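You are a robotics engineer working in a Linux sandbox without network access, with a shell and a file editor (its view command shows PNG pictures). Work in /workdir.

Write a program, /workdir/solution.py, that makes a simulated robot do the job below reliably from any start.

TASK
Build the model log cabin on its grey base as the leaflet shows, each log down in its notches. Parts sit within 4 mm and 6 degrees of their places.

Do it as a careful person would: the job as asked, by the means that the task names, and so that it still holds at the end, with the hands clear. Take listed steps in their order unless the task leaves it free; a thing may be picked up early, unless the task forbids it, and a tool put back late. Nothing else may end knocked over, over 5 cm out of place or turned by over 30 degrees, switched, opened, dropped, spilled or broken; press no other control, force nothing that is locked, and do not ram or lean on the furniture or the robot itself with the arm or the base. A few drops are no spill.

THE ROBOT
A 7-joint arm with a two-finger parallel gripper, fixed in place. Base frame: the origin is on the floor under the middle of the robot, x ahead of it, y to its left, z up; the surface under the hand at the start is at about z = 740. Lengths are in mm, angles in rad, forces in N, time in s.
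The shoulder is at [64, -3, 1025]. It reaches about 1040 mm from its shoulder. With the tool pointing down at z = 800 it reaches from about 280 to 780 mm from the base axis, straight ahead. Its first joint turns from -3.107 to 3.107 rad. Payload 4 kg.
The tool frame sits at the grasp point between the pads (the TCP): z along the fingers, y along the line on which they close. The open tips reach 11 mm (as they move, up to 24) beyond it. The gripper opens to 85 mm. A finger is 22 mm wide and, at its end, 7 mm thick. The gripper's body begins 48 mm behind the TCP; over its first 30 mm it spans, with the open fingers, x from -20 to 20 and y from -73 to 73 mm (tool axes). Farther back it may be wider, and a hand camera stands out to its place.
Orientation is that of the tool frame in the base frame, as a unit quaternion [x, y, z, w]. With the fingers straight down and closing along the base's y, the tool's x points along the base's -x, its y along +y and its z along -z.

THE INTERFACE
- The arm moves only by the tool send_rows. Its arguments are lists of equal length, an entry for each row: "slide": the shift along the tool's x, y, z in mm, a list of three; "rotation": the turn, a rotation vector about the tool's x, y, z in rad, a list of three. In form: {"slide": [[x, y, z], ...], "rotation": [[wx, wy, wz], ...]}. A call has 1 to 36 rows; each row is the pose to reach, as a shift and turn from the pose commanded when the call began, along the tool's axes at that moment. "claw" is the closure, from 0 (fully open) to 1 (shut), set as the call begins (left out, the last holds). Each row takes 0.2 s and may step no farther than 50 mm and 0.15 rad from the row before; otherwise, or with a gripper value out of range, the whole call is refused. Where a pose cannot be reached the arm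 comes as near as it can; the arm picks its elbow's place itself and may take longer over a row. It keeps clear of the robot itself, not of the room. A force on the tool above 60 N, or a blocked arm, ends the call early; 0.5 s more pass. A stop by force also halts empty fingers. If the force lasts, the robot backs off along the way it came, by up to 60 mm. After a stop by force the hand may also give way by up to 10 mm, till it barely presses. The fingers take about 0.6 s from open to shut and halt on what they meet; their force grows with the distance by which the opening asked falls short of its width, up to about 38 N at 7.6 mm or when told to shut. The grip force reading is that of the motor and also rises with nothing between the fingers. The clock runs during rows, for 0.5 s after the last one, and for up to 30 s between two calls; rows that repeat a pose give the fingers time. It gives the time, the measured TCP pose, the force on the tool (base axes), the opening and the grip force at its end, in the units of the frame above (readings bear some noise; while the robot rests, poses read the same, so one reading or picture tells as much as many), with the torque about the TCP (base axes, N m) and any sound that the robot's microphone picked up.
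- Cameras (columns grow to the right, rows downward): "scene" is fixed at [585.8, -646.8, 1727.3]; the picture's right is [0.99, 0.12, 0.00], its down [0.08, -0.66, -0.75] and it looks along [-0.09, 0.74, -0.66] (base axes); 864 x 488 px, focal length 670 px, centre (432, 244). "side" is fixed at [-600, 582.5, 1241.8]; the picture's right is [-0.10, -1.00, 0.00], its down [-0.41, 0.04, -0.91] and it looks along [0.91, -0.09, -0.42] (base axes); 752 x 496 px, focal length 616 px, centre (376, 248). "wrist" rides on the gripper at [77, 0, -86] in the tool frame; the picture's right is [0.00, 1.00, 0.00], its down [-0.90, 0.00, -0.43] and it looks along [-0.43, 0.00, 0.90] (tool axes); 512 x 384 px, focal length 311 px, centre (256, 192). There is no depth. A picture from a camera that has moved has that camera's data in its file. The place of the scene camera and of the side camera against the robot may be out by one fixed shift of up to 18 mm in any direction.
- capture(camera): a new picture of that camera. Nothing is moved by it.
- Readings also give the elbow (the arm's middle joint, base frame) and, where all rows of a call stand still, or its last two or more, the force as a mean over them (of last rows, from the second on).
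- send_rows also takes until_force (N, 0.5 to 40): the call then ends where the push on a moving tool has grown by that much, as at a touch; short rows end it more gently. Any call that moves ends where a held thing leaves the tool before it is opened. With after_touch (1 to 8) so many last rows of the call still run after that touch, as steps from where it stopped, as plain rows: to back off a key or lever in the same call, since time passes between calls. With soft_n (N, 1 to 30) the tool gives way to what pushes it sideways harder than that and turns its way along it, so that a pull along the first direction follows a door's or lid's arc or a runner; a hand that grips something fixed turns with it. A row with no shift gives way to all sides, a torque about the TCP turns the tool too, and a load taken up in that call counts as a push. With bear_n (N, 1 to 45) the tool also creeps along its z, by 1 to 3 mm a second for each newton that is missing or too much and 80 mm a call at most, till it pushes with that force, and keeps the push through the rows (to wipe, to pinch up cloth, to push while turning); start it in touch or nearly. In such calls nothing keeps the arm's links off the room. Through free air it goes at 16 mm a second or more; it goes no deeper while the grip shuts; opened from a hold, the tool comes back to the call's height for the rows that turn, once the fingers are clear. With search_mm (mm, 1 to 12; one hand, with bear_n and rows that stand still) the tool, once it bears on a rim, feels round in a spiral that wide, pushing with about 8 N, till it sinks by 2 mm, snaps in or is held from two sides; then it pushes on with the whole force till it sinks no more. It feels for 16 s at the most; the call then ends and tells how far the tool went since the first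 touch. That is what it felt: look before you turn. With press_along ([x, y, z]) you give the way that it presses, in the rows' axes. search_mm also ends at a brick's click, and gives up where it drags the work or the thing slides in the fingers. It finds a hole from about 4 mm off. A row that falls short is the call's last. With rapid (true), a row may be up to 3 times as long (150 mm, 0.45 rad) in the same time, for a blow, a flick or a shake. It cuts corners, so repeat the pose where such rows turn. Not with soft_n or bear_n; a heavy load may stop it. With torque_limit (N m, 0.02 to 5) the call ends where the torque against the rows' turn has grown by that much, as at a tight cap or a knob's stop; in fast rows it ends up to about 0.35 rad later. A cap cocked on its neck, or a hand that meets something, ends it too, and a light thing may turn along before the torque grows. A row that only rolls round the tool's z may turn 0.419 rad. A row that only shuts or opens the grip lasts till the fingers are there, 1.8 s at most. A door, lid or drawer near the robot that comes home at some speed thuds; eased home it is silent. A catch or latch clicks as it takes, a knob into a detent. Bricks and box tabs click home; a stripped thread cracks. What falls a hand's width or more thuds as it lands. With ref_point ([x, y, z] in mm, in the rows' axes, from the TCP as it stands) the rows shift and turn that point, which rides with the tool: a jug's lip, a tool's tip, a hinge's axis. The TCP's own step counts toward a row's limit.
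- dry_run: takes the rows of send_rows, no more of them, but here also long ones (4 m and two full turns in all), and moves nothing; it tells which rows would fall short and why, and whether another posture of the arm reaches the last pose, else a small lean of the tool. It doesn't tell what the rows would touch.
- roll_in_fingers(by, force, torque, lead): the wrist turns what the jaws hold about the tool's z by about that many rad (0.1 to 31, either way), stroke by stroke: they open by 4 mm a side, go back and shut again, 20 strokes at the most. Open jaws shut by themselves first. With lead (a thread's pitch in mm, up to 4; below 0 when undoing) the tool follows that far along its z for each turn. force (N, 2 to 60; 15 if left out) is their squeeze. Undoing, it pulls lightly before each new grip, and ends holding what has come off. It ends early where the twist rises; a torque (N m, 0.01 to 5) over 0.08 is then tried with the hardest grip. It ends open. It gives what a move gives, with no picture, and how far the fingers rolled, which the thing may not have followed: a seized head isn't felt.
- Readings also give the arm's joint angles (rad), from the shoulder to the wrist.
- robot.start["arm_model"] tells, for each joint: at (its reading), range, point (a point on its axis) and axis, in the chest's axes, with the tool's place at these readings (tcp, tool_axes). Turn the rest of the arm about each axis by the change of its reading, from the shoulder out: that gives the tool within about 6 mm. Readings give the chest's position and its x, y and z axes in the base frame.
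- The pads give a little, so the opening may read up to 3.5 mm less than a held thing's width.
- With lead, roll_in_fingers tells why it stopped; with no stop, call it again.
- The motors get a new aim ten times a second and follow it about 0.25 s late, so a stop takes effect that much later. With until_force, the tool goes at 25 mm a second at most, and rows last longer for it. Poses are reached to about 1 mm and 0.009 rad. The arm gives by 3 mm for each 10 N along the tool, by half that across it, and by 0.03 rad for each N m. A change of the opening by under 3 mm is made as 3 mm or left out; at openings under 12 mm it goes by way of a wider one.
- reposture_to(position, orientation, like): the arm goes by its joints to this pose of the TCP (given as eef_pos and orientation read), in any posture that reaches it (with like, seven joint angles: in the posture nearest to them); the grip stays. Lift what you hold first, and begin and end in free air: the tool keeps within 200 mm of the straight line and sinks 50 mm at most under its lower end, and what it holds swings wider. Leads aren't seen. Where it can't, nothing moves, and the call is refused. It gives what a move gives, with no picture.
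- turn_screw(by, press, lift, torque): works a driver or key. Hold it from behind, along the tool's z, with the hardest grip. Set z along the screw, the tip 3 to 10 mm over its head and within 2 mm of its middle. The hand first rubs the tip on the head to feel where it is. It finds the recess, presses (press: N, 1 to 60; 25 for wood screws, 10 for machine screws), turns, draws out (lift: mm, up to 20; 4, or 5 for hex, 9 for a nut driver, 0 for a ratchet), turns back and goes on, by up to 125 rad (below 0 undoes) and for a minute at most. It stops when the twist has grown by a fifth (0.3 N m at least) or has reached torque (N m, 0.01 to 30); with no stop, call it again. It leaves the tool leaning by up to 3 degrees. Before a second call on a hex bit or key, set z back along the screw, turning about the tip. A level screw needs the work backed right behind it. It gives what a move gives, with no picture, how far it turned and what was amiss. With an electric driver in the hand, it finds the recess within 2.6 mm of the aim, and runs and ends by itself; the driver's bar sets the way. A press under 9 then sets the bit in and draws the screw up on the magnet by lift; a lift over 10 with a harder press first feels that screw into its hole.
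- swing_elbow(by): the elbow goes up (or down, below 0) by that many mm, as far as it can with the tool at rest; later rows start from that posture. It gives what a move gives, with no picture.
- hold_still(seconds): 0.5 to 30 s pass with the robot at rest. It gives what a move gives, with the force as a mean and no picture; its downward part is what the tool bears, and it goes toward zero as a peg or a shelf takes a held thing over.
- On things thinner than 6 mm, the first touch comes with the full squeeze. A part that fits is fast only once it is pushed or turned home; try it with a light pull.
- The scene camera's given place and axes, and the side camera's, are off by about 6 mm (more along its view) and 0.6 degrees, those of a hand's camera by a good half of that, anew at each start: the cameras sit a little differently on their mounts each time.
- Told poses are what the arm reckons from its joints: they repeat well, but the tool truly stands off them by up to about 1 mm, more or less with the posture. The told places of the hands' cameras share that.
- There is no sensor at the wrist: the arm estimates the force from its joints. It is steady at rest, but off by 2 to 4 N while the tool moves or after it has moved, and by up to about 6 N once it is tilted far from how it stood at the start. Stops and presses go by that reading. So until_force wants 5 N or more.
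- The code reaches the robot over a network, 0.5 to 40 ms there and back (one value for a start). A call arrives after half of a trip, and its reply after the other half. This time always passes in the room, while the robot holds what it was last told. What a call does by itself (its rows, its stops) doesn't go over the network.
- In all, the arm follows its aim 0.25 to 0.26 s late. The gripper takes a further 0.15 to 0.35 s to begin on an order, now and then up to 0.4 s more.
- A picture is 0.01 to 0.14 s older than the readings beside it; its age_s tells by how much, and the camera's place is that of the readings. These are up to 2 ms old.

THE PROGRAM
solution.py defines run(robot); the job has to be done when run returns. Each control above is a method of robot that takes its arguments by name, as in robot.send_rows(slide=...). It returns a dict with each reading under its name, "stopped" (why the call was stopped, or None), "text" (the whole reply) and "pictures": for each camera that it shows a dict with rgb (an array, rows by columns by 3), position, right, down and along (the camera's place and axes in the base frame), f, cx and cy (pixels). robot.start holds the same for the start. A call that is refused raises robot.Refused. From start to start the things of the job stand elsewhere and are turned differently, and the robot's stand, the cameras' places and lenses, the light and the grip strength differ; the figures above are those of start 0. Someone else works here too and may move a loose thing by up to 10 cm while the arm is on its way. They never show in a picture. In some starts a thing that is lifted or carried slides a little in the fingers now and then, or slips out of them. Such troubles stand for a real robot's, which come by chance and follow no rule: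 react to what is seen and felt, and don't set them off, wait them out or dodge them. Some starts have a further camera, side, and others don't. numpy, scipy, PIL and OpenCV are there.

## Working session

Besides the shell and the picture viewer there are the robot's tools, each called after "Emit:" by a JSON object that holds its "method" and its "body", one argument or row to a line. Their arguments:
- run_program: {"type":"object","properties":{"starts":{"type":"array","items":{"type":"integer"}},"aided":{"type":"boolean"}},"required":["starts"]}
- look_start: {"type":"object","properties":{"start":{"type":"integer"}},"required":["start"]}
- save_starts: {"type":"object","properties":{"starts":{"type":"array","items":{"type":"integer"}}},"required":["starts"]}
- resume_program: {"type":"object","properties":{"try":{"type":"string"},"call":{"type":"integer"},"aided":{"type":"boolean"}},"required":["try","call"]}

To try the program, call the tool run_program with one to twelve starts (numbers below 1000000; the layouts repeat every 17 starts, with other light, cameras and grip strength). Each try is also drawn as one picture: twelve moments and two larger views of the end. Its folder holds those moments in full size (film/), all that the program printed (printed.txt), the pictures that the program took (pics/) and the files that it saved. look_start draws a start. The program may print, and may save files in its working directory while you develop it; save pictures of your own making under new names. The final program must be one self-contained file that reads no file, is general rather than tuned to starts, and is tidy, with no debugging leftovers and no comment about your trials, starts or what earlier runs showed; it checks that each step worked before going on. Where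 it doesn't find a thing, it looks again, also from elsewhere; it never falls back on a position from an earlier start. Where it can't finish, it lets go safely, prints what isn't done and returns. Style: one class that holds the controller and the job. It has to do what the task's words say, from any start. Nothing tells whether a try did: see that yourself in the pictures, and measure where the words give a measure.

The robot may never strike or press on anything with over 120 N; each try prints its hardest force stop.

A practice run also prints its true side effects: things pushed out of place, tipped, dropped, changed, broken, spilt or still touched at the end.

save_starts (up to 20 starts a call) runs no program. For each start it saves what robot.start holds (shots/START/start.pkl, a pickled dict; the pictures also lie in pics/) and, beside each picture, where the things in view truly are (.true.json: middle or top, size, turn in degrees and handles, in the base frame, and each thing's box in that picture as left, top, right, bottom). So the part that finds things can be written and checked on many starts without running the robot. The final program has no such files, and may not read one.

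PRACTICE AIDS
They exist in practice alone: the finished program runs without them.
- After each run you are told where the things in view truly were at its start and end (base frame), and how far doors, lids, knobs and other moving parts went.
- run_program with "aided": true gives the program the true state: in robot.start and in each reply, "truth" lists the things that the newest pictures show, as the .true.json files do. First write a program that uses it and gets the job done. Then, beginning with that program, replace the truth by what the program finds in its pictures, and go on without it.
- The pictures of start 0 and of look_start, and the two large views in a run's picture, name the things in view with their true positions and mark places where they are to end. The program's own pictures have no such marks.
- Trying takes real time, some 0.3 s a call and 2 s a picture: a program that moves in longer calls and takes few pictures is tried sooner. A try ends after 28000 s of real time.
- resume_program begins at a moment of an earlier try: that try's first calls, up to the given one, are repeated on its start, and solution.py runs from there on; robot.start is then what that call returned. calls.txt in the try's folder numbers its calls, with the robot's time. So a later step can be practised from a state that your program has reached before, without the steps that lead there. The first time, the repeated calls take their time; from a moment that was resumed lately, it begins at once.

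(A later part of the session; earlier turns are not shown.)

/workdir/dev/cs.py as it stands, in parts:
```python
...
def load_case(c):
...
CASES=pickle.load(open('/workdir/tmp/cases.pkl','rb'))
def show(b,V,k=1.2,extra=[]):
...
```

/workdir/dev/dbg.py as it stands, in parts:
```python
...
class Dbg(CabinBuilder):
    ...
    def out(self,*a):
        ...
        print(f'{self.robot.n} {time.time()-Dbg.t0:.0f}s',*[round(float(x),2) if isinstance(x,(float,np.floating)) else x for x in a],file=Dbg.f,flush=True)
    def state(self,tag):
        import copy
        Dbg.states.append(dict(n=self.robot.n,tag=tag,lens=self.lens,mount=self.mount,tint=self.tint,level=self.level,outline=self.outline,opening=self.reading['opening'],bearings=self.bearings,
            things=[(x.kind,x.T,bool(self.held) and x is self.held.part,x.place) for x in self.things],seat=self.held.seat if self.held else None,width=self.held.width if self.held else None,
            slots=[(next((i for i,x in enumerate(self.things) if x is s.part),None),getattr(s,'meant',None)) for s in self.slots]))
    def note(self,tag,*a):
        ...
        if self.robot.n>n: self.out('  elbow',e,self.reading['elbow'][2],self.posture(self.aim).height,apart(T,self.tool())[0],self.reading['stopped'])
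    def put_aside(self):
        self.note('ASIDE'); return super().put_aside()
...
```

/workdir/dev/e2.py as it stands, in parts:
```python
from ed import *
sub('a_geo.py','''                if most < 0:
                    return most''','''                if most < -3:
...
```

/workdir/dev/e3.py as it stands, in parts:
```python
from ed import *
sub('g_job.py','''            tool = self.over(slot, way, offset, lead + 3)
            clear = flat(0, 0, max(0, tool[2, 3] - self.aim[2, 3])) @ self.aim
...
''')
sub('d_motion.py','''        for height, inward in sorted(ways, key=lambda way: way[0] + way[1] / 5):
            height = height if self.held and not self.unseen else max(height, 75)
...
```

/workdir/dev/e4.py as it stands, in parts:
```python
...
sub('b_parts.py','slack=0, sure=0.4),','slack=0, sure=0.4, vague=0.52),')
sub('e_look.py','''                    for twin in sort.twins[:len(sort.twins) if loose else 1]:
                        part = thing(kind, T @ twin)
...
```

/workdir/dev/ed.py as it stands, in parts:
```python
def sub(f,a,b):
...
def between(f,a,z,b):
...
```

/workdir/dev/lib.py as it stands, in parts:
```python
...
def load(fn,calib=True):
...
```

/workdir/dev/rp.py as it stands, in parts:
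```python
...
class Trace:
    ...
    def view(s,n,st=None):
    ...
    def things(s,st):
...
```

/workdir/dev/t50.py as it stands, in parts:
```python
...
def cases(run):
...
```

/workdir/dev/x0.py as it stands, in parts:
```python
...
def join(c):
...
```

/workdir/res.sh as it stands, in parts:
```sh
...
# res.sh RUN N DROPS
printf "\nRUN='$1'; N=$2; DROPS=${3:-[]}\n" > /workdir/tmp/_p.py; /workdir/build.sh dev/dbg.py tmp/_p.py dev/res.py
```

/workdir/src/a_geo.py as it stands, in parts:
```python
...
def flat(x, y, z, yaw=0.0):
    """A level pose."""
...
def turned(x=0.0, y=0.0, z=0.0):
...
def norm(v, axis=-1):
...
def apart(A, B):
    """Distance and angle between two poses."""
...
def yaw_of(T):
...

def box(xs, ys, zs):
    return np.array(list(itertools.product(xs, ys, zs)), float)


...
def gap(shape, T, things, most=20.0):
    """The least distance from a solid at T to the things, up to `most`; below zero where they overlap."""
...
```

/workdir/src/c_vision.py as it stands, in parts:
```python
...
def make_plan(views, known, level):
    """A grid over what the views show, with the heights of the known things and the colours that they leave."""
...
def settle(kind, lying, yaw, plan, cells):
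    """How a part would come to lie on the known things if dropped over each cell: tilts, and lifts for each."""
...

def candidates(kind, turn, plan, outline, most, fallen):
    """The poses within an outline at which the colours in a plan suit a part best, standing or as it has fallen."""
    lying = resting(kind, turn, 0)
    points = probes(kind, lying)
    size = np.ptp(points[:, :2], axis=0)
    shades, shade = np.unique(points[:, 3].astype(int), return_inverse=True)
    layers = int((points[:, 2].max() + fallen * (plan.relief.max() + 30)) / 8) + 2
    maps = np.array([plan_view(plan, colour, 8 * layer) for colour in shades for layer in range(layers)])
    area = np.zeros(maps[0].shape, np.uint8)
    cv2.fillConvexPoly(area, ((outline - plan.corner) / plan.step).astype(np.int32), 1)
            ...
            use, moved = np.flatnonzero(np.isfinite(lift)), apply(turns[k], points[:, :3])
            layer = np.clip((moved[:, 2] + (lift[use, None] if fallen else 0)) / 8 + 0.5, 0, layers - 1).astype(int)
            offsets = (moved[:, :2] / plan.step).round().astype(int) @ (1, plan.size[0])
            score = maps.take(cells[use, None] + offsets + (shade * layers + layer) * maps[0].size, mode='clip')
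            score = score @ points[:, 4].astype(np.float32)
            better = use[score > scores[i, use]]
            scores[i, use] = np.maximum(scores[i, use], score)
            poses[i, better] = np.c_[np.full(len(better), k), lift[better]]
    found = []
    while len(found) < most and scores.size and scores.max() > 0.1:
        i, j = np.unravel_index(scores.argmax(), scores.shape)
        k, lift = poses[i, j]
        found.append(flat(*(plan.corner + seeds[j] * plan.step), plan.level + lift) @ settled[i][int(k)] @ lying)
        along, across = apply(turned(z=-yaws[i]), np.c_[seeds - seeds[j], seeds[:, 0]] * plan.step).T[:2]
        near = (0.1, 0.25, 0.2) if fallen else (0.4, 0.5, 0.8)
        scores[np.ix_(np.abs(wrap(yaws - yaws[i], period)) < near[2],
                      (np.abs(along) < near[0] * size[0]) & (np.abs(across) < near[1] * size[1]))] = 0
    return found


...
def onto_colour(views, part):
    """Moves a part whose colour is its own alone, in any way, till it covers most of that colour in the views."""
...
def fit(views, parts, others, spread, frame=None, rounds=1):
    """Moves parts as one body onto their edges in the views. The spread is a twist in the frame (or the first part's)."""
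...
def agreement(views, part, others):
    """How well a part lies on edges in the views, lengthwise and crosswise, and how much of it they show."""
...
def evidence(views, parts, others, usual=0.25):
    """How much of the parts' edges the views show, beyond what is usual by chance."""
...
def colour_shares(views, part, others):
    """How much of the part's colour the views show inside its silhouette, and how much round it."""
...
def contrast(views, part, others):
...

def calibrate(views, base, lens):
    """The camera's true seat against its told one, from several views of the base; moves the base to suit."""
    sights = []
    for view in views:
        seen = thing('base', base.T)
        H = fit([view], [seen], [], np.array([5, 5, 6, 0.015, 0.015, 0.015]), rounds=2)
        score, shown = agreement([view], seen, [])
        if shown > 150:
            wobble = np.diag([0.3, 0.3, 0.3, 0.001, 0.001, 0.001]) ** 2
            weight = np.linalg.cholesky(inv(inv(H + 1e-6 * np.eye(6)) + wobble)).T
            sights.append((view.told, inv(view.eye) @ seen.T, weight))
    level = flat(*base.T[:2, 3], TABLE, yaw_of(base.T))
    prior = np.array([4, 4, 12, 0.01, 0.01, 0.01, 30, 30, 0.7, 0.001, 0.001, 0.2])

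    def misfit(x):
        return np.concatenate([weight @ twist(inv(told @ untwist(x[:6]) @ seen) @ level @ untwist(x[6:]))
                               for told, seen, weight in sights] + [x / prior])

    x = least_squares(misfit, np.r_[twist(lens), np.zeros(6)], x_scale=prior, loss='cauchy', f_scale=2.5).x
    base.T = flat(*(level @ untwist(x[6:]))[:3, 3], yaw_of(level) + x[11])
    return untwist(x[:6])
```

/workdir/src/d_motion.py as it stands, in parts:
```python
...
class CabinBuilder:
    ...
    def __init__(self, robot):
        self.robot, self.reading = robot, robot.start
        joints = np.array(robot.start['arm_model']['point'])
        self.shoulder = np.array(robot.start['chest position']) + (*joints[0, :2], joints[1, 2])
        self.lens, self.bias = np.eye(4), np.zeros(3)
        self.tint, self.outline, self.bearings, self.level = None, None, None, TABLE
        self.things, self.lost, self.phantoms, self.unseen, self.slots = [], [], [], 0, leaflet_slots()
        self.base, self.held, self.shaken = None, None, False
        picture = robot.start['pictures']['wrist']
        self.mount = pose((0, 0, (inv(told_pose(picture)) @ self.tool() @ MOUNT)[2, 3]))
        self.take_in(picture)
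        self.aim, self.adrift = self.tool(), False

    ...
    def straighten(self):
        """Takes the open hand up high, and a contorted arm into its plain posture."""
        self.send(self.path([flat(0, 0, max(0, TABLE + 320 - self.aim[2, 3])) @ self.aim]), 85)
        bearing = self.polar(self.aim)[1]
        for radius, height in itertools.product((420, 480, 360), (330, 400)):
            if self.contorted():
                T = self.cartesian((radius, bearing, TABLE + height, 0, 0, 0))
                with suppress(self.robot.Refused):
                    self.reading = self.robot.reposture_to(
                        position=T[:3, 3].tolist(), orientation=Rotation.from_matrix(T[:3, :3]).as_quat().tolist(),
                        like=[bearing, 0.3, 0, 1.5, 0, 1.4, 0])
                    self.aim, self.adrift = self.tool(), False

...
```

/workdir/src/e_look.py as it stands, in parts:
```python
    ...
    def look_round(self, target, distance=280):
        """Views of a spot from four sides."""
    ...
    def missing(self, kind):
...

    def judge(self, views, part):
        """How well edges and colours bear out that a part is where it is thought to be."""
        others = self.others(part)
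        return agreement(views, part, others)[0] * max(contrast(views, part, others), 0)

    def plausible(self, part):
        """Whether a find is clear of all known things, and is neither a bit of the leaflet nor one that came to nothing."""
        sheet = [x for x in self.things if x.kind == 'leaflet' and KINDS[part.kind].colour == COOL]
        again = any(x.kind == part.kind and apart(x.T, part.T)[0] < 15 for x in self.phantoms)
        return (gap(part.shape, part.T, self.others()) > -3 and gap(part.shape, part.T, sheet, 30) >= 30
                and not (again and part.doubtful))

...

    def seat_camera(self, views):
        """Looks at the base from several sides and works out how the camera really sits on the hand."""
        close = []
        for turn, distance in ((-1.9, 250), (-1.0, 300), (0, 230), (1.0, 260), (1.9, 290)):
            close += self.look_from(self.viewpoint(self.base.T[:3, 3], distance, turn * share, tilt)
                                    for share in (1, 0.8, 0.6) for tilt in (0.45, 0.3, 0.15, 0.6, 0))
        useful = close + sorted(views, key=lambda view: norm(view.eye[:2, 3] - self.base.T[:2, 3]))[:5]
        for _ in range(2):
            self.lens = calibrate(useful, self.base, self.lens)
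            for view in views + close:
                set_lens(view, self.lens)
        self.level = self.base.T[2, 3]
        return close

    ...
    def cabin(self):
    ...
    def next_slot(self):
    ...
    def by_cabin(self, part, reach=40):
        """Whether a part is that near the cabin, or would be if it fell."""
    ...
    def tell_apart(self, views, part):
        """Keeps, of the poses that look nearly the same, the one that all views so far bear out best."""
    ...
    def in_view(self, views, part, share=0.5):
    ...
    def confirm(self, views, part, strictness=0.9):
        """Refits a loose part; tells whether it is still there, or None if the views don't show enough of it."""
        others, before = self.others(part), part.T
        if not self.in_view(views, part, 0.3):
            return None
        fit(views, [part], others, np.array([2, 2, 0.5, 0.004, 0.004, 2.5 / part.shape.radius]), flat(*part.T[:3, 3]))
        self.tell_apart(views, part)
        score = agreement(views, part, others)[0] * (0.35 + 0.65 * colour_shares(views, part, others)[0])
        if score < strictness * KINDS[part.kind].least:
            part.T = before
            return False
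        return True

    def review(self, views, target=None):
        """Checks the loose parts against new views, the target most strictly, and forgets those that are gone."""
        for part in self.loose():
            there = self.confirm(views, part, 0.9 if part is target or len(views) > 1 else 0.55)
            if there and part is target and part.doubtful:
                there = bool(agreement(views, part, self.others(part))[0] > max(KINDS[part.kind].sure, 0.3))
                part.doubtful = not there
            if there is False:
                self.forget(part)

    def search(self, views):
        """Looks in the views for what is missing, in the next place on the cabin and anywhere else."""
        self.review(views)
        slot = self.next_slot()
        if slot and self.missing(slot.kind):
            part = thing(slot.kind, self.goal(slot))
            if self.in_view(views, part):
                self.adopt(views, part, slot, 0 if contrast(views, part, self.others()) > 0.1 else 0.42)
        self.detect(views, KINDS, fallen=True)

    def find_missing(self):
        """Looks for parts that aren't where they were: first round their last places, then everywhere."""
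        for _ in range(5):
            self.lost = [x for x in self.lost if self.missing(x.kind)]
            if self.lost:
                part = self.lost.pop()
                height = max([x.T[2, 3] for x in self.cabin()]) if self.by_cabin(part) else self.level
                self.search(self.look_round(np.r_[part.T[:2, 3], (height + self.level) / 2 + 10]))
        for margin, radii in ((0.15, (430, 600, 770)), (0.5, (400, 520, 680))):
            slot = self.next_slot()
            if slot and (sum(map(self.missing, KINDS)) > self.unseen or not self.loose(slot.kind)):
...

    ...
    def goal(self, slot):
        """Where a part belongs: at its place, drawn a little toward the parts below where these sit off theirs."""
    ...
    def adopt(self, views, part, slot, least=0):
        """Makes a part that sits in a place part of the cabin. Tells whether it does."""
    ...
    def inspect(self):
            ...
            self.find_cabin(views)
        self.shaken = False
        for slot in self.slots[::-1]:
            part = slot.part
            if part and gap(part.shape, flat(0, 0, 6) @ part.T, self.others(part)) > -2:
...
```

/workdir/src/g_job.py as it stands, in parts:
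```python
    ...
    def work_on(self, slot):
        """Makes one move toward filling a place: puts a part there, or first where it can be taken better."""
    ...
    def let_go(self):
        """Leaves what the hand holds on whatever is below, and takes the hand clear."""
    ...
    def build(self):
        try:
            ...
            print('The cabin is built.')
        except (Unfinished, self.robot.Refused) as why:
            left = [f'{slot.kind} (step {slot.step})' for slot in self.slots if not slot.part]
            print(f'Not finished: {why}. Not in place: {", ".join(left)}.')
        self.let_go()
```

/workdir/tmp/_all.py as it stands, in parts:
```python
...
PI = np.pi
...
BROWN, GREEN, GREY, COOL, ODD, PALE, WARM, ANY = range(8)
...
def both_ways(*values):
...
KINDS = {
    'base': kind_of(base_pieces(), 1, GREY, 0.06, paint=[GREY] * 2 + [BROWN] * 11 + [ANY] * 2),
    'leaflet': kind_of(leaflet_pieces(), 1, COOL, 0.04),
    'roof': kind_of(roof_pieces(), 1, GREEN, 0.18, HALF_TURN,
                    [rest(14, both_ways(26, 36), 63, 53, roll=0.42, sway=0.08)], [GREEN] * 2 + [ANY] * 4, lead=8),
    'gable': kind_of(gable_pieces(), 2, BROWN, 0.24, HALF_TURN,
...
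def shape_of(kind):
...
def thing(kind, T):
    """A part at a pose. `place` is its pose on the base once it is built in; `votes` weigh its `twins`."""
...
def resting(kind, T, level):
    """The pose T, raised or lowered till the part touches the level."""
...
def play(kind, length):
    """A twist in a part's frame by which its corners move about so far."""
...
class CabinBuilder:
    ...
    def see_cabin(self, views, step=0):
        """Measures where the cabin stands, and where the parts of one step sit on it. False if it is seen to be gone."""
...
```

```bash
cd /workdir/dev; cat ed.py rp.py sr.py ev.sh; python - <<'E'
import pickle
C=pickle.load(open('../tmp/cases.pkl','rb'))
for c in C: print(c['run'],c['n'],c['kind'],c['last'][:3,3].round(),c['truth'])
E
```

```text
def sub(f,a,b):
    f='/workdir/'+(f if '/' in f else 'src/'+f); s=open(f).read(); assert s.count(a)==1,(f,s.count(a),a); open(f,'w').write(s.replace(a,b))
def between(f,a,z,b):
    f='/workdir/'+(f if '/' in f else 'src/'+f); s=open(f).read(); assert s.count(a)==1,(f,s.count(a),a); i=s.index(a); j=s.index(z,i+1) if z else len(s); open(f,'w').write(s[:i]+b+s[j:])
from lib import *
class Trace:
    def __init__(s,run):
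        s.start,s.log,s.states=pickle.load(open(sorted(glob.glob(f'/workdir/runs/{run}*/trace.pkl'))[0],'rb'))
    def state(s,n,tag=None,first=False):
        c=[x for x in s.states if x['n']<=n and (tag is None or x['tag'].strip()==tag)]
        if first: c=[x for x in c if x['n']==c[-1]['n']]; return c[0]
        return c[-1]
    def reading(s,n):
        for name,k,o in s.log[:n][::-1]:
            if 'opening' in o and name!='capture': return o
        return s.start
    def view(s,n,st=None):
        st=st or s.state(n); name,k,o=s.log[n-1]; assert name=='capture',name
        p=o['pictures']['wrist']; v=make_view(p,s.reading(n)['opening'],st.get('mount',np.eye(4)),st['lens']); v.rgb=p['rgb']; v.colours=colours(v,st['tint']); return v
    def things(s,st):
        L=[]
        for k,T,h,p in st['things']:
            t=thing(k,T); t.held=h; t.place=p; L.append(t)
        return L
    def builder(s,n,st=None):
        st=st or s.state(n); b=CabinBuilder(Record(start=s.start)); b.lens,b.tint,b.level,b.outline=st['lens'],st['tint'],st['level'],st['outline']
        b.things=s.things(st); b.base=next(x for x in b.things if x.kind=='base'); b.reading=s.reading(n); b.aim=b.tool()
        h=[x for x in b.things if x.held]
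        if h: b.held=Record(part=h[0],seat=st['seat'],taken=st['seat'],width=st.get('width') or 22)
        b.bearings=st.get('bearings')
        for sl,(i,m) in zip(b.slots,st.get('slots',[])): sl.part=None if i is None else b.things[i]; sl.meant=m
        return b
    def draw(s,n,k=1.25,st=None):
        st=st or s.state(n); v=s.view(n,st); L=s.things(st)
        im=drawv(v,v.rgb,L,L,k); cv2.putText(im,str(n),(5,18),0,.6,(255,255,0),2); return im
if __name__=='__main__':
    t=Trace(sys.argv[1]); ims=[t.draw(int(n),float(sys.argv[2])) for n in sys.argv[3:]]
    c=2 if len(ims)>1 else 1
    while len(ims)%c: ims.append(ims[0]*0)
    cv2.imwrite('/workdir/tmp/o.png',np.vstack([np.hstack(ims[i:i+c]) for i in range(0,len(ims),c)])[...,::-1])
from rp import *
def replay(run,n,kinds=None,draw=None,k=1.2):
    t=Trace(run); st=t.state(n,'SEARCH'); b=t.builder(n,st)
    b.note=lambda *a: print('  ',*[x.kind if hasattr(x,'kind') else (round(x,2) if isinstance(x,float) else x) for x in a])
    cnt=[int(l.split()[3]) for l in open(glob.glob(f'/workdir/runs/{run}/log.txt')[0]) if ' SEARCH ' in l and int(l.split()[0])==n][0]
    ns=[i for i in range(n,0,-1) if t.log[i-1][0]=='capture'][:cnt]; views=[t.view(i,st) for i in ns]
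    pl=b.plausible
    def plausible(p):
        r=pl(p); print('    plaus',p.kind,r,p.T[:3,3].round(),p.T[2,:3],round(gap(p.shape,p.T,b.others()),1)); return r
    b.plausible=plausible
    t0=time.time(); b.search(views); print(n,round(time.time()-t0),[k for k in KINDS if b.missing(k)])
    if draw:
        views=sorted(views,key=lambda v:norm(v.eye[:2,3]-b.base.T[:2,3]))[:4]
        ims=[drawv(v,v.rgb,b.things,b.things,k) for v in views]
        while len(ims)<4: ims.append(ims[0]*0)
        cv2.imwrite('/workdir/tmp/o.png',np.vstack([np.hstack(ims[i:i+2]) for i in (0,2)])[...,::-1])
    return t,b,views
if __name__=='__main__':
    for n in sys.argv[2:]: replay(sys.argv[1],int(n),draw=True)
#!/bin/bash
# ev.sh run [from to]: unusual events only
awk -v a=${2:-0} -v b=${3:-99999} '$1>=a && $1<=b' /workdir/runs/$1/log.txt | awk '/ grip /{g=1} !g{next} / sits /{ if (!last) next } {last=($0~/SEARCH|INSPECT|sits/)} /FORGET|SEARCH|searched|found|ASIDE|INSPECT|SHOVE|stopped|sits| end |DROP|grip .* (False|PERCH)/||(/ down /&&!/down 0.0 0.0/){print}' | sed -E 's/ [0-9]+s / /; s/ +/ /g; s/\[ /[/g; s/send stopped in row/stop/' | cut -c1-${W:-100}
022_start1 81 cross log [440. 402. 795.] [array([441., 403., 765.])]
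022_start1 230 short log [511. 284. 835.] [array([518., 280., 803.])]
022_start1 369 short log [512. 285. 776.] [array([518., 280., 803.]), array([512., 285., 776.])]
022_start1 686 short log [474. 319. 836.] [array([486., 330., 787.]), array([513., 285., 776.])]
022_start1 826 door [465. 321. 781.] [array([461., 316., 781.])]
022_start1 902 short log [487. 345. 786.] [array([485., 330., 787.])]
022_start5 60 door [453. 527. 814.] [array([434., 490., 765.])]
022_start13 150 long log [524. 449. 806.] [array([540., 452., 784.])]
022_start13 206 long log [518. 459. 776.] [array([519., 459., 776.])]
022_start13 226 cross log [437. 481. 816.] [array([437., 482., 787.])]
022_start13 332 long log [450. 461. 840.] [array([441., 482., 810.])]
022_start13 416 cross log [365. 393. 839.] [array([345., 383., 762.])]
022_start13 485 cross log [478. 447. 851.] [array([460., 455., 814.])]
021_start30 398 roof [403. 580. 897.] []
021_start30 414 beam [481. 429. 873.] []
021_start30 488 beam [525. 379. 873.] []
021_start30 705 cross log [437. 483. 808.] [array([438., 483., 809.])]
021_start30 859 gable [438. 479. 837.] []
021_start30 867 beam [545. 347. 758.] []
012_start8 133 cross log [576. 171. 794.] [array([559., 179., 772.])]
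012_start8 231 long log [ 577. -141.  786.] [array([ 591., -141.,  751.])]
012_start13 406 long log [518. 459. 776.] [array([518., 460., 776.])]
012_start13 423 cross log [353. 505. 811.] [array([327., 510., 751.])]
012_start13 579 long log [555. 278. 816.] [array([559., 259., 752.])]
012_start13 645 beam [301. 323. 746.] []
012_start9 146 long log [553. 503. 775.] [array([554., 504., 776.])]
012_start9 179 cross log [484. 351. 816.] [array([449., 323., 759.])]
012_start9 260 long log [553. 503. 797.] [array([553., 504., 798.])]
012_start9 350 gable [471. 522. 831.] []
015_start30 165 cross log [362. 504. 812.] [array([309., 535., 751.])]
015_start30 423 chimney [481. 428. 911.] []
```

```bash
cd /workdir/dev; python - <<'E'
from ed import *
sub('c_vision.py','''def candidates(kind, turn, plan, outline, most, fallen):
    """The poses within an outline at which the colours in a plan suit a part best, standing or as it has fallen."""''','''def candidates(kind, turn, plan, outline, fallen):
    """Yields poses within an outline at which a plan's colours suit a part, standing or fallen; the best first."""''')
sub('c_vision.py','''    found = []
    while len(found) < most and scores.size and scores.max() > 0.1:''','''    while scores.size and scores.max() > 0.1:''')
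sub('c_vision.py','''        found.append(flat(*(plan.corner + seeds[j] * plan.step), plan.level + lift) @ settled[i][int(k)] @ lying)
''','''        yield flat(*(plan.corner + seeds[j] * plan.step), plan.level + lift) @ settled[i][int(k)] @ lying
''')
sub('c_vision.py','''(np.abs(across) < near[1] * size[1]))] = 0
    return found
''','''(np.abs(across) < near[1] * size[1]))] = 0
''')
sub('c_vision.py','''def calibrate(views, base, lens):''','''def traces(plan, lost, others):
    """The poses round a lost part's last one where edges suit it best, as colour tells little among its like."""
    kind, found = lost.kind, []
    lying, spots = resting(kind, turned(), 0), box(*[both_ways(0, 18, 36)] * 2) + lost.T[:2, 3]
    cells = ((spots - plan.corner) / plan.step).round().astype(int) @ (1, plan.size[0])
    for yaw in both_ways(0, 0.3):
        turns, lifts = settle(kind, lying, yaw_of(lost.T) + yaw, plan, cells)
        for spot, lift, k in zip(spots, lifts.T, np.isfinite(lifts).argmax(0)):
            part = thing(kind, flat(*spot, plan.level + lift[k]) @ turns[k] @ lying)
            fit(plan.views, [part], others, play(kind, 8), rounds=2)
            if gap(part.shape, part.T, others) > -5 and all(apart(part.T, T)[0] > 3 for _, T in found):
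                found.append((agreement(plan.views, part, others)[0], part.T))
    return [T for _, T in sorted(found, key=lambda pair: -pair[0])[:5]]


def calibrate(views, base, lens):''')
sub('a_geo.py','''def box(xs, ys, zs):
    return np.array(list(itertools.product(xs, ys, zs)), float)''','''def box(*ranges):
    """All points with these coordinates."""
    return np.array(list(itertools.product(*ranges)), float)''')
between('e_look.py','    def plausible(self, part):','    def seat_camera(self','''    def off_leaflet(self, kind, T):
        """Whether what looks like a part is surely no bit of the leaflet."""
        sheet = [x for x in self.things if x.kind == 'leaflet' and KINDS[kind].colour == COOL]
        return gap(shape_of(kind), T, sheet, 30) >= 30

    def plausible(self, part):
        """Whether a find is clear of all known things, and is not one that came to nothing before."""
        again = part.doubtful and any(x.kind == part.kind and apart(x.T, part.T)[0] < 15 for x in self.phantoms)
        return gap(part.shape, part.T, self.others()) > -3 and self.off_leaflet(part.kind, part.T) and not again

    def guesses(self, views, kind, fallen):
        """Yields rough poses at which the views may show a missing part."""
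        sort, plan = KINDS[kind], make_plan(views, self.others(), self.level)
        turns = [way.turn for way in sort.rests if way.cost != 4] if fallen and len(sort.twins) == 1 else [turned()]
        for turn in turns:
            poses = (T for T in candidates(kind, turn, plan, self.outline, fallen) if self.off_leaflet(kind, T))
            yield from itertools.islice(poses, 2 * self.missing(kind) + 8)
        if fallen and self.sought and self.sought.kind == kind and self.by_cabin(self.sought):
            yield from traces(plan, self.sought, self.others())

    def detect(self, views, kinds, fallen=False):
        """Adds the missing parts that the views show, standing on the table or in any way they may have fallen."""
        for kind in filter(self.missing, kinds):
            sort, others, found = KINDS[kind], self.others(), []
            loose = fallen and bool(sort.rests)
            twins = sort.twins if loose else sort.twins[sort.twins[:, 2, 2] > 0.9]
            fits = ((4, 2), (2, 1)) if loose else ((np.array([3, 3, 0.5, 0, 0, 4]), 1),)
            for T in self.guesses(views, kind, loose):
                near = sorted(views, key=lambda view: norm(view.eye[:2, 3] - T[:2, 3]))[:6]
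                for twin, yaw in itertools.product(twins if loose else twins[:1], both_ways(0, sort.vague)):
                    start = thing(kind, flat(*T[:3, 3], yaw) @ flat(*-T[:3, 3]) @ T @ twin)
                    if loose and kind == 'roof':
                        onto_colour(near, start)
                    for spread, rounds in fits:
                        part = thing(kind, start.T)
                        fit(near, [part], others, play(kind, 4) * spread / 4, rounds=rounds)
                        log = thing('cross log', part.T)
                        if kind != 'gable' or evidence(near, [part], others) > evidence(near, [log], others):
                            found.append((self.judge(near, part), part))
            found.sort(key=lambda pair: -pair[0])
            self.note('tried', kind, *[round(pair[0], 2) for pair in found[:8]])
            for score, part in found:
                part.doubtful = score < 1.5 * sort.least
                if self.missing(kind) and score > sort.least and self.plausible(part):
                    part.twins, part.votes = twins, np.zeros(len(twins))
                    self.things.append(part)
                    self.tell_apart(views, part)
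                    self.note('found', part, score, part.T[:3, 3], part.T[2, :3])

''')
sub('d_motion.py',"self.base, self.held, self.shaken = None, None, False","self.base, self.held, self.sought, self.shaken = None, None, None, False")
between('e_look.py',"        fit(views, [part], others, np.array([2, 2, 0.5, 0.004","    def review(",'''        spread, results = np.array([2, 2, 0.5, 0.004, 0.004, 2.5 / part.shape.radius]), []
        for rounds in (1, 0):
            seen = thing(part.kind, before)
            fit(views, [seen], others, spread, flat(*before[:3, 3]), rounds)
            results.append((presence(views, seen, others), seen.T))
        part.T = max(results, key=lambda result: result[0])[1]
        self.tell_apart(views, part)
        if presence(views, part, others) < strictness * KINDS[part.kind].least:
            part.T = before
            return False
        return True

''')
sub('c_vision.py','''def traces(''','''def presence(views, part, others):
    """How well the views bear out that a part is still there, whatever lies round it."""
    return agreement(views, part, others)[0] * (0.35 + 0.65 * colour_shares(views, part, others)[0])


def traces(''')
between('e_look.py',"    def search(self, views):","        for margin, radii in ((0.15",'''    def recall(self, views):
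        """Adopts a missing part if the views show it in the next place on the cabin."""
        slot = self.next_slot()
        if slot and self.missing(slot.kind):
            part = thing(slot.kind, self.goal(slot))
            if self.in_view(views, part):
                self.adopt(views, part, slot, 0 if contrast(views, part, self.others()) > 0.1 else 0.42)

    def search(self, views):
        """Looks in the views for what is missing, on the cabin and anywhere else."""
        self.review(views)
        self.recall(views)
        self.detect(views, KINDS, fallen=True)

    def find_missing(self):
        """Looks for parts that aren't where they were: first round their last places, then everywhere."""
        for _ in range(5):
            self.lost = [x for x in self.lost if self.missing(x.kind)]
            if self.lost:
                part = self.sought = self.lost.pop()
                height = max(x.T[2, 3] for x in self.cabin()) if self.by_cabin(part) else self.level
                self.search(self.look_round(np.r_[part.T[:2, 3], (height + self.level) / 2 + 10]))
        self.sought = None
''')
sub('e_look.py','''        self.shaken = False
        for slot in self.slots[::-1]:''','''        self.shaken = False
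        self.recall(views)
        for slot in self.slots[::-1]:''')
sub('g_job.py','''        except (Unfinished, self.robot.Refused) as why:''','''        except Exception as why:''')
sub('g_job.py','''        self.let_go()
''','''        with suppress(self.robot.Refused):
            self.let_go()
''')
sub('dev/dbg.py',"    def put_aside(self):","""    def work_on(self,slot):
        try: super().work_on(slot)
        except Exception:
            self.out(traceback.format_exc()); raise
    def find_missing(self):
        try: super().find_missing()
        except Exception:
            self.out(traceback.format_exc()); raise
    def put_aside(self):""")
E
cat lib.py | head -30
cat > t55.py <<'E'
from cs import *
from multiprocessing import Pool
def one(c):
    b,V=load_case(c); b.sought=thing(c['kind'],c['last']); n=len(b.things); t0=time.time()
    old=list(b.things); out=[]
    b.note=lambda *a: out.append(a) if a[0] in('tried',) and a[1]==c['kind'] else None
    b.search(V); new=[x for x in b.things if all(x is not y for y in old)]
    return f"{c['run']} {c['n']} {c['kind']} t{time.time()-t0:.0f} {out[0][2:5] if out else ''} "+' ; '.join(f"{x.kind} {'ADOPT' if x.place is not None else ''} d={min([norm(x.T[:3,3]-t) for t in c['truth']],default=-1):.0f}" for x in new).replace('np.float64','')
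if __name__=='__main__':
    for r in Pool(2).imap(one,CASES): print(r.replace('np.float64',''),flush=True)
E
cd ..; ./build.sh dev/dbg.py; cd dev; timeout 570 python t55.py
```

```text
import os; os.environ["OMP_NUM_THREADS"]=os.environ["OPENBLAS_NUM_THREADS"]="1"
import sys,pickle,time,json,glob; sys.path.insert(0,'/workdir/dev')
open('/workdir/tmp/_all.py','w').write(''.join(open(f).read() for f in sorted(glob.glob('/workdir/src/[a-y]_*.py'))))
exec(compile(open('/workdir/tmp/_all.py').read(),'/workdir/tmp/_all.py','exec'))
from mont import mont
cv2.setNumThreads(0); np.set_printoptions(suppress=True,precision=2,linewidth=170)
def drawv(view,rgb,parts,others=None,k=2):
    im=cv2.resize(rgb,None,fx=k,fy=k,interpolation=cv2.INTER_CUBIC)
    im=np.clip(255*(im/230.)**.8,0,255).astype(np.uint8)
    for e in all_edges([view],parts,parts if others is None else others):
        r,w=nearest_edge(e,2)
        for u,t,rr,ww in zip(e.pixel,e.tangent,r,w):
            p=(u+.5)*k-.5; cv2.line(im,tuple(np.round((p-t*k*.6)*16).astype(int)),tuple(np.round((p+t*k*.6)*16).astype(int)),(0,255,255) if abs(rr)<.9 and ww>.15 else (255,0,255),1,cv2.LINE_AA,4)
    return im
def truth(k):
    T={}
    for f in glob.glob(f'/workdir/shots/{k%17}/pics/*.true.json'):
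        for t in json.load(open(f))['things']: T[(t['name'],tuple(t['centre']))]=t
    return list(T.values())
def load(fn,calib=True):
    pics,n,start=pickle.load(open(fn,'rb'))[:3]
    b=CabinBuilder(Record(start=start)); A=[make_view(p,o,np.eye(4)) for p,o in pics]
    for v,(p,o) in zip(A,pics): v.rgb=p['rgb']
    V=A[:n]; b.find_table(V); b.detect(V,('base','leaflet','roof')); close=A[n:n+5]
    for v in close: v.colours=colours(v,b.tint)
    b.base=b.things[0]
    useful = close + sorted(V, key=lambda view: norm(view.eye[:2, 3] - b.base.T[:2, 3]))[:5]
    for _ in range(3):
        b.lens=calibrate(useful,b.base,b.lens)
        for v in A: v.eye=v.told@b.lens
1783 solution.py
022_start1 81 cross log t1  cross log ADOPT d=1
022_start1 230 short log t32 ((0.32), (0.32), (0.31)) short log  d=1
022_start1 369 short log t38 ((0.31), (0.31), (0.3)) short log  d=1 ; beam  d=193
022_start1 686 short log t38 ((0.31), (0.31), (0.28)) short log ADOPT d=1
022_start1 826 door t34 ((0.06), (0.06), (0.05)) short log  d=28 ; beam  d=185
022_start1 902 short log t38 ((0.31), (0.3), (0.3)) beam  d=212
022_start5 60 door t20 ((0.37), (0.36), (0.36)) door  d=14
022_start13 150 long log t25 ((0.45), (0.45), (0.45)) long log  d=1
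022_start13 206 long log t1  long log ADOPT d=1
022_start13 226 cross log t2  cross log ADOPT d=1
022_start13 332 long log t30 ((0.46), (0.45), (0.44)) long log  d=2
022_start13 416 cross log t27 ((0.52), (0.52), (0.52)) cross log  d=2 ; beam  d=92
022_start13 485 cross log t27 ((0.37), (0.36), (0.36)) cross log  d=1
021_start30 398 roof t29 ((0.47), (0.47), (0.47)) roof  d=-1
021_start30 414 beam t21 ((0.19), (0.19), (0.18)) 
021_start30 488 beam t20 ((0.45), (0.37), (0.24)) beam  d=-1
021_start30 705 cross log t41 ((0.23), (0.22), (0.21)) gable  d=28 ; beam  d=89
021_start30 859 gable t29 ((0.38), (0.37), (0.37)) gable  d=-1 ; beam  d=-1
021_start30 867 beam t17 ((0.22), (0.15), (0.12)) beam  d=-1
012_start8 133 cross log t20 ((0.58), (0.58), (0.57)) cross log  d=1
012_start8 231 long log t22 ((0.46), (0.46), (0.46)) long log  d=1
012_start13 406 long log t1  long log ADOPT d=1
012_start13 423 cross log t20 ((0.5), (0.5), (0.5)) cross log  d=1
012_start13 579 long log t26 ((0.54), (0.54), (0.54)) long log  d=1
012_start13 645 beam t11 ((0.3), (0.3), (0.3)) beam  d=-1
012_start9 146 long log t1  long log ADOPT d=1
012_start9 179 cross log t21 ((0.55), (0.55), (0.54)) cross log  d=0
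012_start9 260 long log t2  long log ADOPT d=1
012_start9 350 gable t2  gable ADOPT d=-1
015_start30 165 cross log t20 ((0.56), (0.56), (0.56)) cross log  d=1
015_start30 423 chimney t2  chimney ADOPT d=-1
```

```bash
cd /workdir/dev; cat > t56.py <<'E'
from cs import *
c=next(c for c in CASES if c['run']==sys.argv[1] and c['n']==int(sys.argv[2]))
b,V=load_case(c); b.sought=thing(c['kind'],c['last']); old=list(b.things)
b.note=lambda *a: print(*[x.kind if hasattr(x,'kind') else (round(float(x),2) if isinstance(x,float) else x) for x in a])
print([k for k in KINDS if b.missing(k)],c['truth'])
b.search(V); new=[x for x in b.things if all(x is not y for y in old)]
b.things=[x for x in b.things if all(x is not y for y in new)]
show(b,V,1.2,new); 
import shutil; shutil.copy('/workdir/tmp/o.png',f'/workdir/tmp/o_{c["n"]}.png')
E
python t56.py 022_start5 60 & python t56.py 021_start30 705; wait
```

```text
['door'] [array([434., 490., 765.])]
 cabin [ 0.12  0.17 -0.13  0.    0.   -0.  ] 0.48 2521
sits door 0.29 [ 0.21  1.46  0.84 -0.09  0.03 -0.  ] 2.13
tried door 0.37 0.36 0.36 0.36 0.35 0.35 0.35 0.35
found door 0.37 [436.44 493.23 778.45] [-0.01 -0.8   0.6 ]
['gable', 'cross log', 'beam'] [array([438., 483., 809.])]
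 cabin [ 0.06  0.09  0.42 -0.   -0.   -0.  ] 0.32 4497
sits cross log 0.29 [-0.73 -1.92  4.25  0.36 -0.01  0.01] 9.22
tried gable 0.39 0.38 0.38 0.36 0.35 0.07 0.02
found gable 0.39 [437.28 478.21 836.28] [0.   1.   0.06]
tried cross log 0.23 0.22 0.21 0.13 0.1 0.1 0.1 0.1
tried beam 0.23 0.22 0.22 0.21 0.13 0.08 0.06 0.06
found beam 0.13 [478.5  430.31 868.38] [-0.25 -0.1   0.96]
```

View /workdir/tmp/o_60.png

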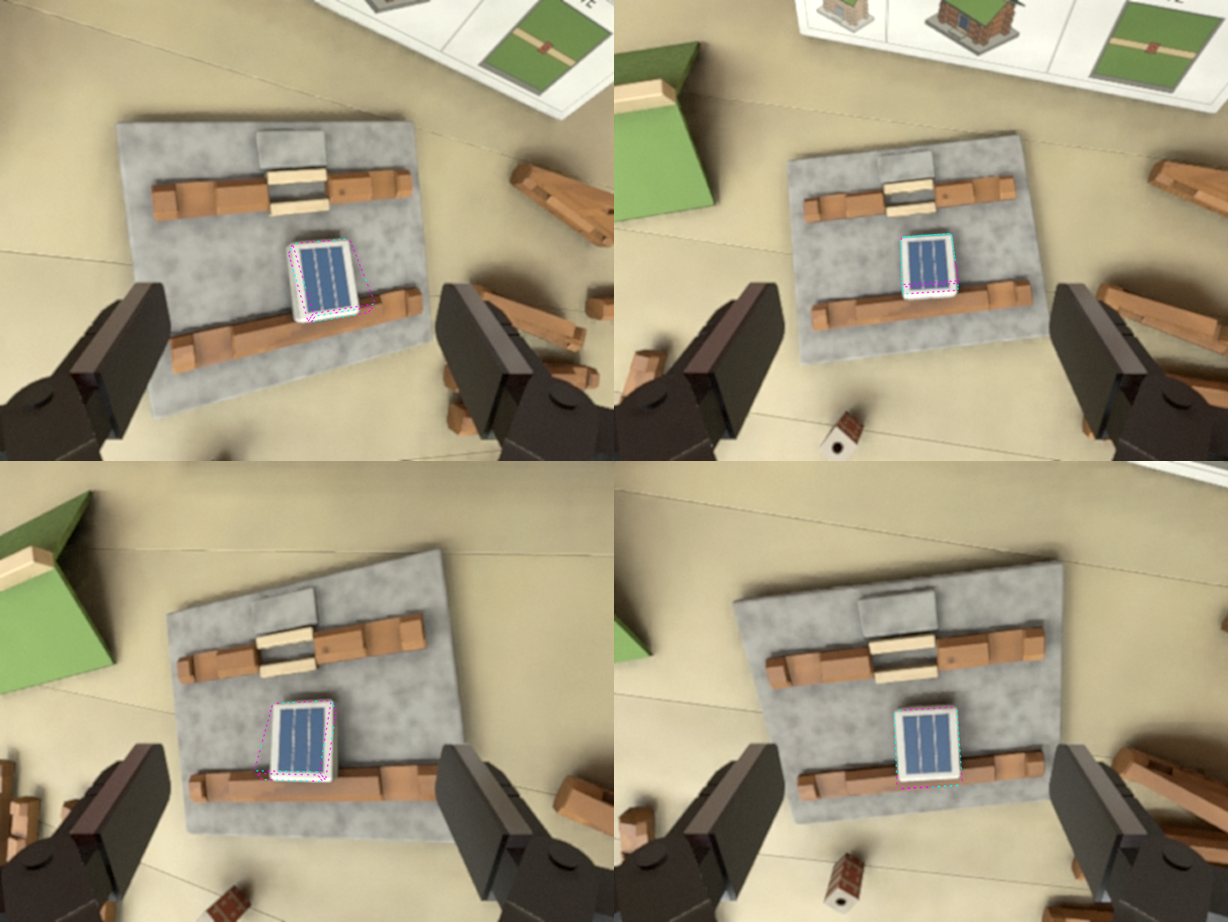

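View /workdir/tmp/o_705.png

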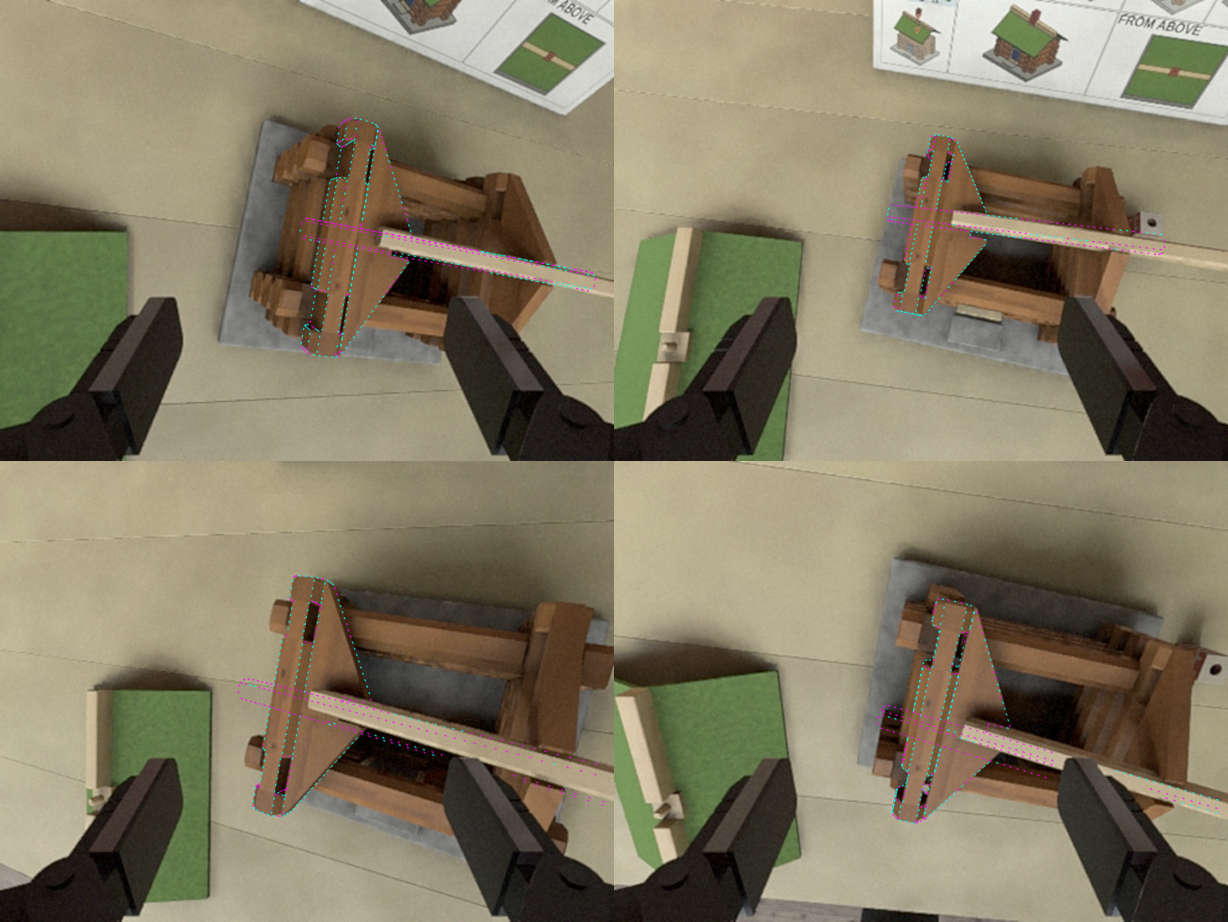

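```bash
cd /workdir/dev; python - <<'E'
from ed import *
sub('c_vision.py','''def traces(plan, lost, others):''','''def traces(lost, turn, plan, others):''')
sub('c_vision.py','''    lying, spots = resting(kind, turned(), 0), box''','''    lying, spots = resting(kind, turned(z=-yaw_of(turn)) @ turn, 0), box''')
sub('e_look.py','''        if fallen and self.sought and self.sought.kind == kind and self.by_cabin(self.sought):
            yield from traces(plan, self.sought, self.others())''','''            if fallen and self.sought and self.sought.kind == kind and self.by_cabin(self.sought):
                yield from traces(self.sought, turn, plan, self.others())''')
E
time python t56.py 022_start5 60 & python t56.py 022_start1 902; wait
```

```text
['door'] [array([434., 490., 765.])]
 cabin [ 0.12  0.17 -0.13  0.    0.   -0.  ] 0.48 2521
sits door 0.29 [ 0.21  1.46  0.84 -0.09  0.03 -0.  ] 2.13
tried door 0.37 0.36 0.36 0.36 0.36 0.35 0.35 0.35
found door 0.37 [436.44 493.23 778.45] [-0.01 -0.8   0.6 ]
['short log', 'beam'] [array([485., 330., 787.])]
 cabin [-0.04  0.14  0.17 -0.    0.   -0.  ] 0.42 4280
sits short log 0.24 [ 0.13  1.07 -4.25 -0.02  0.01 -0.02] 4.96
tried short log 0.31 0.3 0.3 0.29 0.28 0.28 0.27 0.27
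tried beam 0.14 0.03 0.02 0.02 0.02 0.02 0.02 0.01
found beam 0.14 [367.86 159.08 744.11] [-0.01  0.08  1.  ]
real	0m34.743s
user	0m34.082s
sys	0m0.262s
```

```bash
cd /workdir/dev; cat > t57.py <<'E'
from cs import *
c=next(c for c in CASES if c['run']=='022_start5' and c['n']==60)
b,V=load_case(c); b.see_cabin(V); sought=thing(c['kind'],c['last']); others=b.others(); plan=make_plan(V,others,b.level)
for w in KINDS['door'].rests:
    for T in traces(sought,w.turn,plan,others):
        p=thing('door',T); print(T[:3,3].round(),T[2,:3],round(agreement(V,p,others)[0],2),round(contrast(V,p,others),2))
print()
F=[]
for yaw in np.arange(0,PI,.2):
  for r in (-.2,0,.2):
    p=thing('door',flat(434,490,765,yaw)@turned(PI/2+r)); fit(V,[p],others,play('door',4),rounds=2); F.append((agreement(V,p,others)[0],contrast(V,p,others),p))
F.sort(key=lambda f:-f[0])
for a,cc,p in F[:4]: print(p.T[:3,3].round(),p.T[2,:3],round(a,2),round(cc,2),colour_shares(V,p,others),yaw_of(p.T),yaw_of(sought.T))
show(b,V,1.2,[F[0][2]])
E
python t57.py
```

```text
[437. 495. 777.] [ 0.   -0.75  0.66] 0.37 0.79
[437. 495. 781.] [-0.04 -0.71  0.7 ] 0.31 0.91
[468. 564. 785.] [-0.02  0.62  0.78] 0.3 0.03
[463. 552. 788.] [ 0.1  -0.28  0.95] 0.3 0.13
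[460. 548. 783.] [ 0.05 -0.08  1.  ] 0.3 0.05
[459. 560. 783.] [-0.99 -0.16 -0.03] 0.38 -0.32
[463. 545. 782.] [-0.98 -0.13  0.17] 0.33 0.05
[433. 495. 768.] [-0.64 -0.77 -0.02] 0.31 0.68
[470. 575. 780.] [-0.97  0.25 -0.03] 0.27 0.03
[457. 557. 775.] [-0.97 -0.21 -0.09] 0.27 -0.19
[435. 491. 766.] [-0.01  1.   -0.05] 0.45 0.59
[434. 492. 763.] [0.05 0.98 0.17] 0.43 0.56
[454. 542. 757.] [0.   1.   0.04] 0.42 -0.07
[471. 567. 760.] [0.02 0.99 0.1 ] 0.35 0.09
[454. 542. 760.] [ 0.03  1.   -0.03] 0.31 -0.1

[434. 491. 766.] [-0.02  0.98 -0.21] 0.6 0.6 [0.63 0.02] 2.5593594365453325 2.630660727137731
[435. 491. 766.] [-0.02  0.98 -0.21] 0.59 0.6 [0.62 0.02] 2.5777225313936647 2.630660727137731
[434. 491. 766.] [-0.02  0.98 -0.21] 0.59 0.6 [0.62 0.02] 2.566652956109306 2.630660727137731
[434. 491. 766.] [-0.02  0.98 -0.19] 0.59 0.6 [0.62 0.02] 2.564299846872918 2.630660727137731
```

```bash
cd /workdir/dev; python - <<'E'
from ed import *
sub('e_look.py','''                            found.append((self.judge(near, part), part))
            found.sort(key=lambda pair: -pair[0])
            self.note('tried', kind, *[round(pair[0], 2) for pair in found[:8]])
            for score, part in found:
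''','''                            sharp = agreement(near, part, others)[0]
                            found.append((sharp * max(contrast(near, part, others), 0), sharp, part))
            found.sort(key=lambda find: -find[0] * find[1])
            self.note('tried', kind, *[round(find[0], 2) for find in found[:8]])
            for score, _, part in found:
''')
between('e_look.py','    def judge(self','    def off_leaflet','')
sub('dev/dbg.py',"    def state(self,tag):","""    def judge(self, views, part):
        others = self.others(part)
        return agreement(views, part, others)[0] * max(contrast(views, part, others), 0)
    def state(self,tag):""")
E
cat t46.py; ls ../runs | tail -30
cat > t58.py <<'E'
from cs import *
c=next(c for c in CASES if c['run']=='022_start1' and c['n']==902)
b,V=load_case(c); b.see_cabin(V); sought=thing(c['kind'],c['last']); others=b.others(); plan=make_plan(V,others,b.level)
F=[]
for yaw in np.arange(0,2*PI,.4):
  for r in (0,.4,.8,1.2):
   for ro in (0,PI/2):
    p=thing('short log',flat(485,330,787,yaw)@turned(y=r)@turned(ro)); fit(V,[p],others,play('short log',4),rounds=2); F.append((agreement(V,p,others)[0],contrast(V,p,others),p))
F.sort(key=lambda f:-f[0])
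for a,cc,p in F[:4]: print(p.T[:3,3].round(),p.T[2,:3],round(a,2),round(cc,2),colour_shares(V,p,others),yaw_of(p.T),yaw_of(sought.T),gap(p.shape,p.T,others))
show(b,V,1.2,[F[0][2]])
E
python t58.py & python t56.py 022_start5 60; wait
```

```text
from rp import *
from multiprocessing import Pool
def one(run):
    t=Trace(run); st=[s for s in t.states if s['tag']=='found' and s['n']<70][-1]; n=st['n']
    b=t.builder(n,st); old=b.things; b.things=[b.base]; out=[]
    views=[t.view(i,st) for i in range(2,n+1) if t.log[i-1][0]=='capture' and 'wrist' in t.log[i-1][2]['pictures']]
    b.note=lambda *a: out.append(a)
    b.detect(views,['leaflet','roof','gable','long log','cross log','short log','beam'] if 0 else KINDS)
    far=max(min([norm(x.T[:2,3]-y.T[:2,3]) for y in b.things if y.kind==x.kind] or [999]) for x in old if x.kind!='leaflet')
    return f"{run} {len(old)} {len(b.things)} far {far:.1f} "+' '.join(f"{a[1]} {np.array(a[2:6])}" for a in out if a[0]=='tried' and a[1] in('beam',))
if __name__=='__main__':
    [print(r,flush=True) for r in Pool(2).imap(one,sys.argv[1:])]
015_start31
015_start32
015_start33
016_start11
016_start28
016_start4
017_start18
017_start19
017_start20
017_start21
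017_start22
017_start23
017_start24
017_start27
017_start28
018_start19
018_start23
018_start24
018_start28
018_start30
019_start23
019_start24
019_start28
019_start30
020_start30
021_start30
022_start1
022_start10
022_start13
022_start5
[484. 330. 786.] [-0.68  0.6   0.42] 0.47 0.58 [0.99 0.41] 1.667620126232191 1.6264260531741557 -5.226936233992376
[484. 330. 786.] [-0.66  0.62  0.43] 0.46 0.58 [0.99 0.41] 1.652009790386139 1.6264260531741557 -5.067901327916829
[484. 330. 787.] [-0.71  0.59  0.39] 0.43 0.58 [0.99 0.42] 1.6839449677881386 1.6264260531741557 -4.8051932804874795
[483. 329. 785.] [-0.63  0.65  0.43] 0.41 0.54 [0.99 0.45] 1.6414313165603867 1.6264260531741557 -5.625839635972298
['door'] [array([434., 490., 765.])]
 cabin [ 0.12  0.17 -0.13  0.    0.   -0.  ] 0.48 2521
sits door 0.29 [ 0.21  1.46  0.84 -0.09  0.03 -0.  ] 2.13
tried door 0.36 0.36 0.36 0.35 0.35 0.35 0.35 0.35
found door 0.36 [434.39 490.86 766.42] [-0.01  0.98 -0.22]
```

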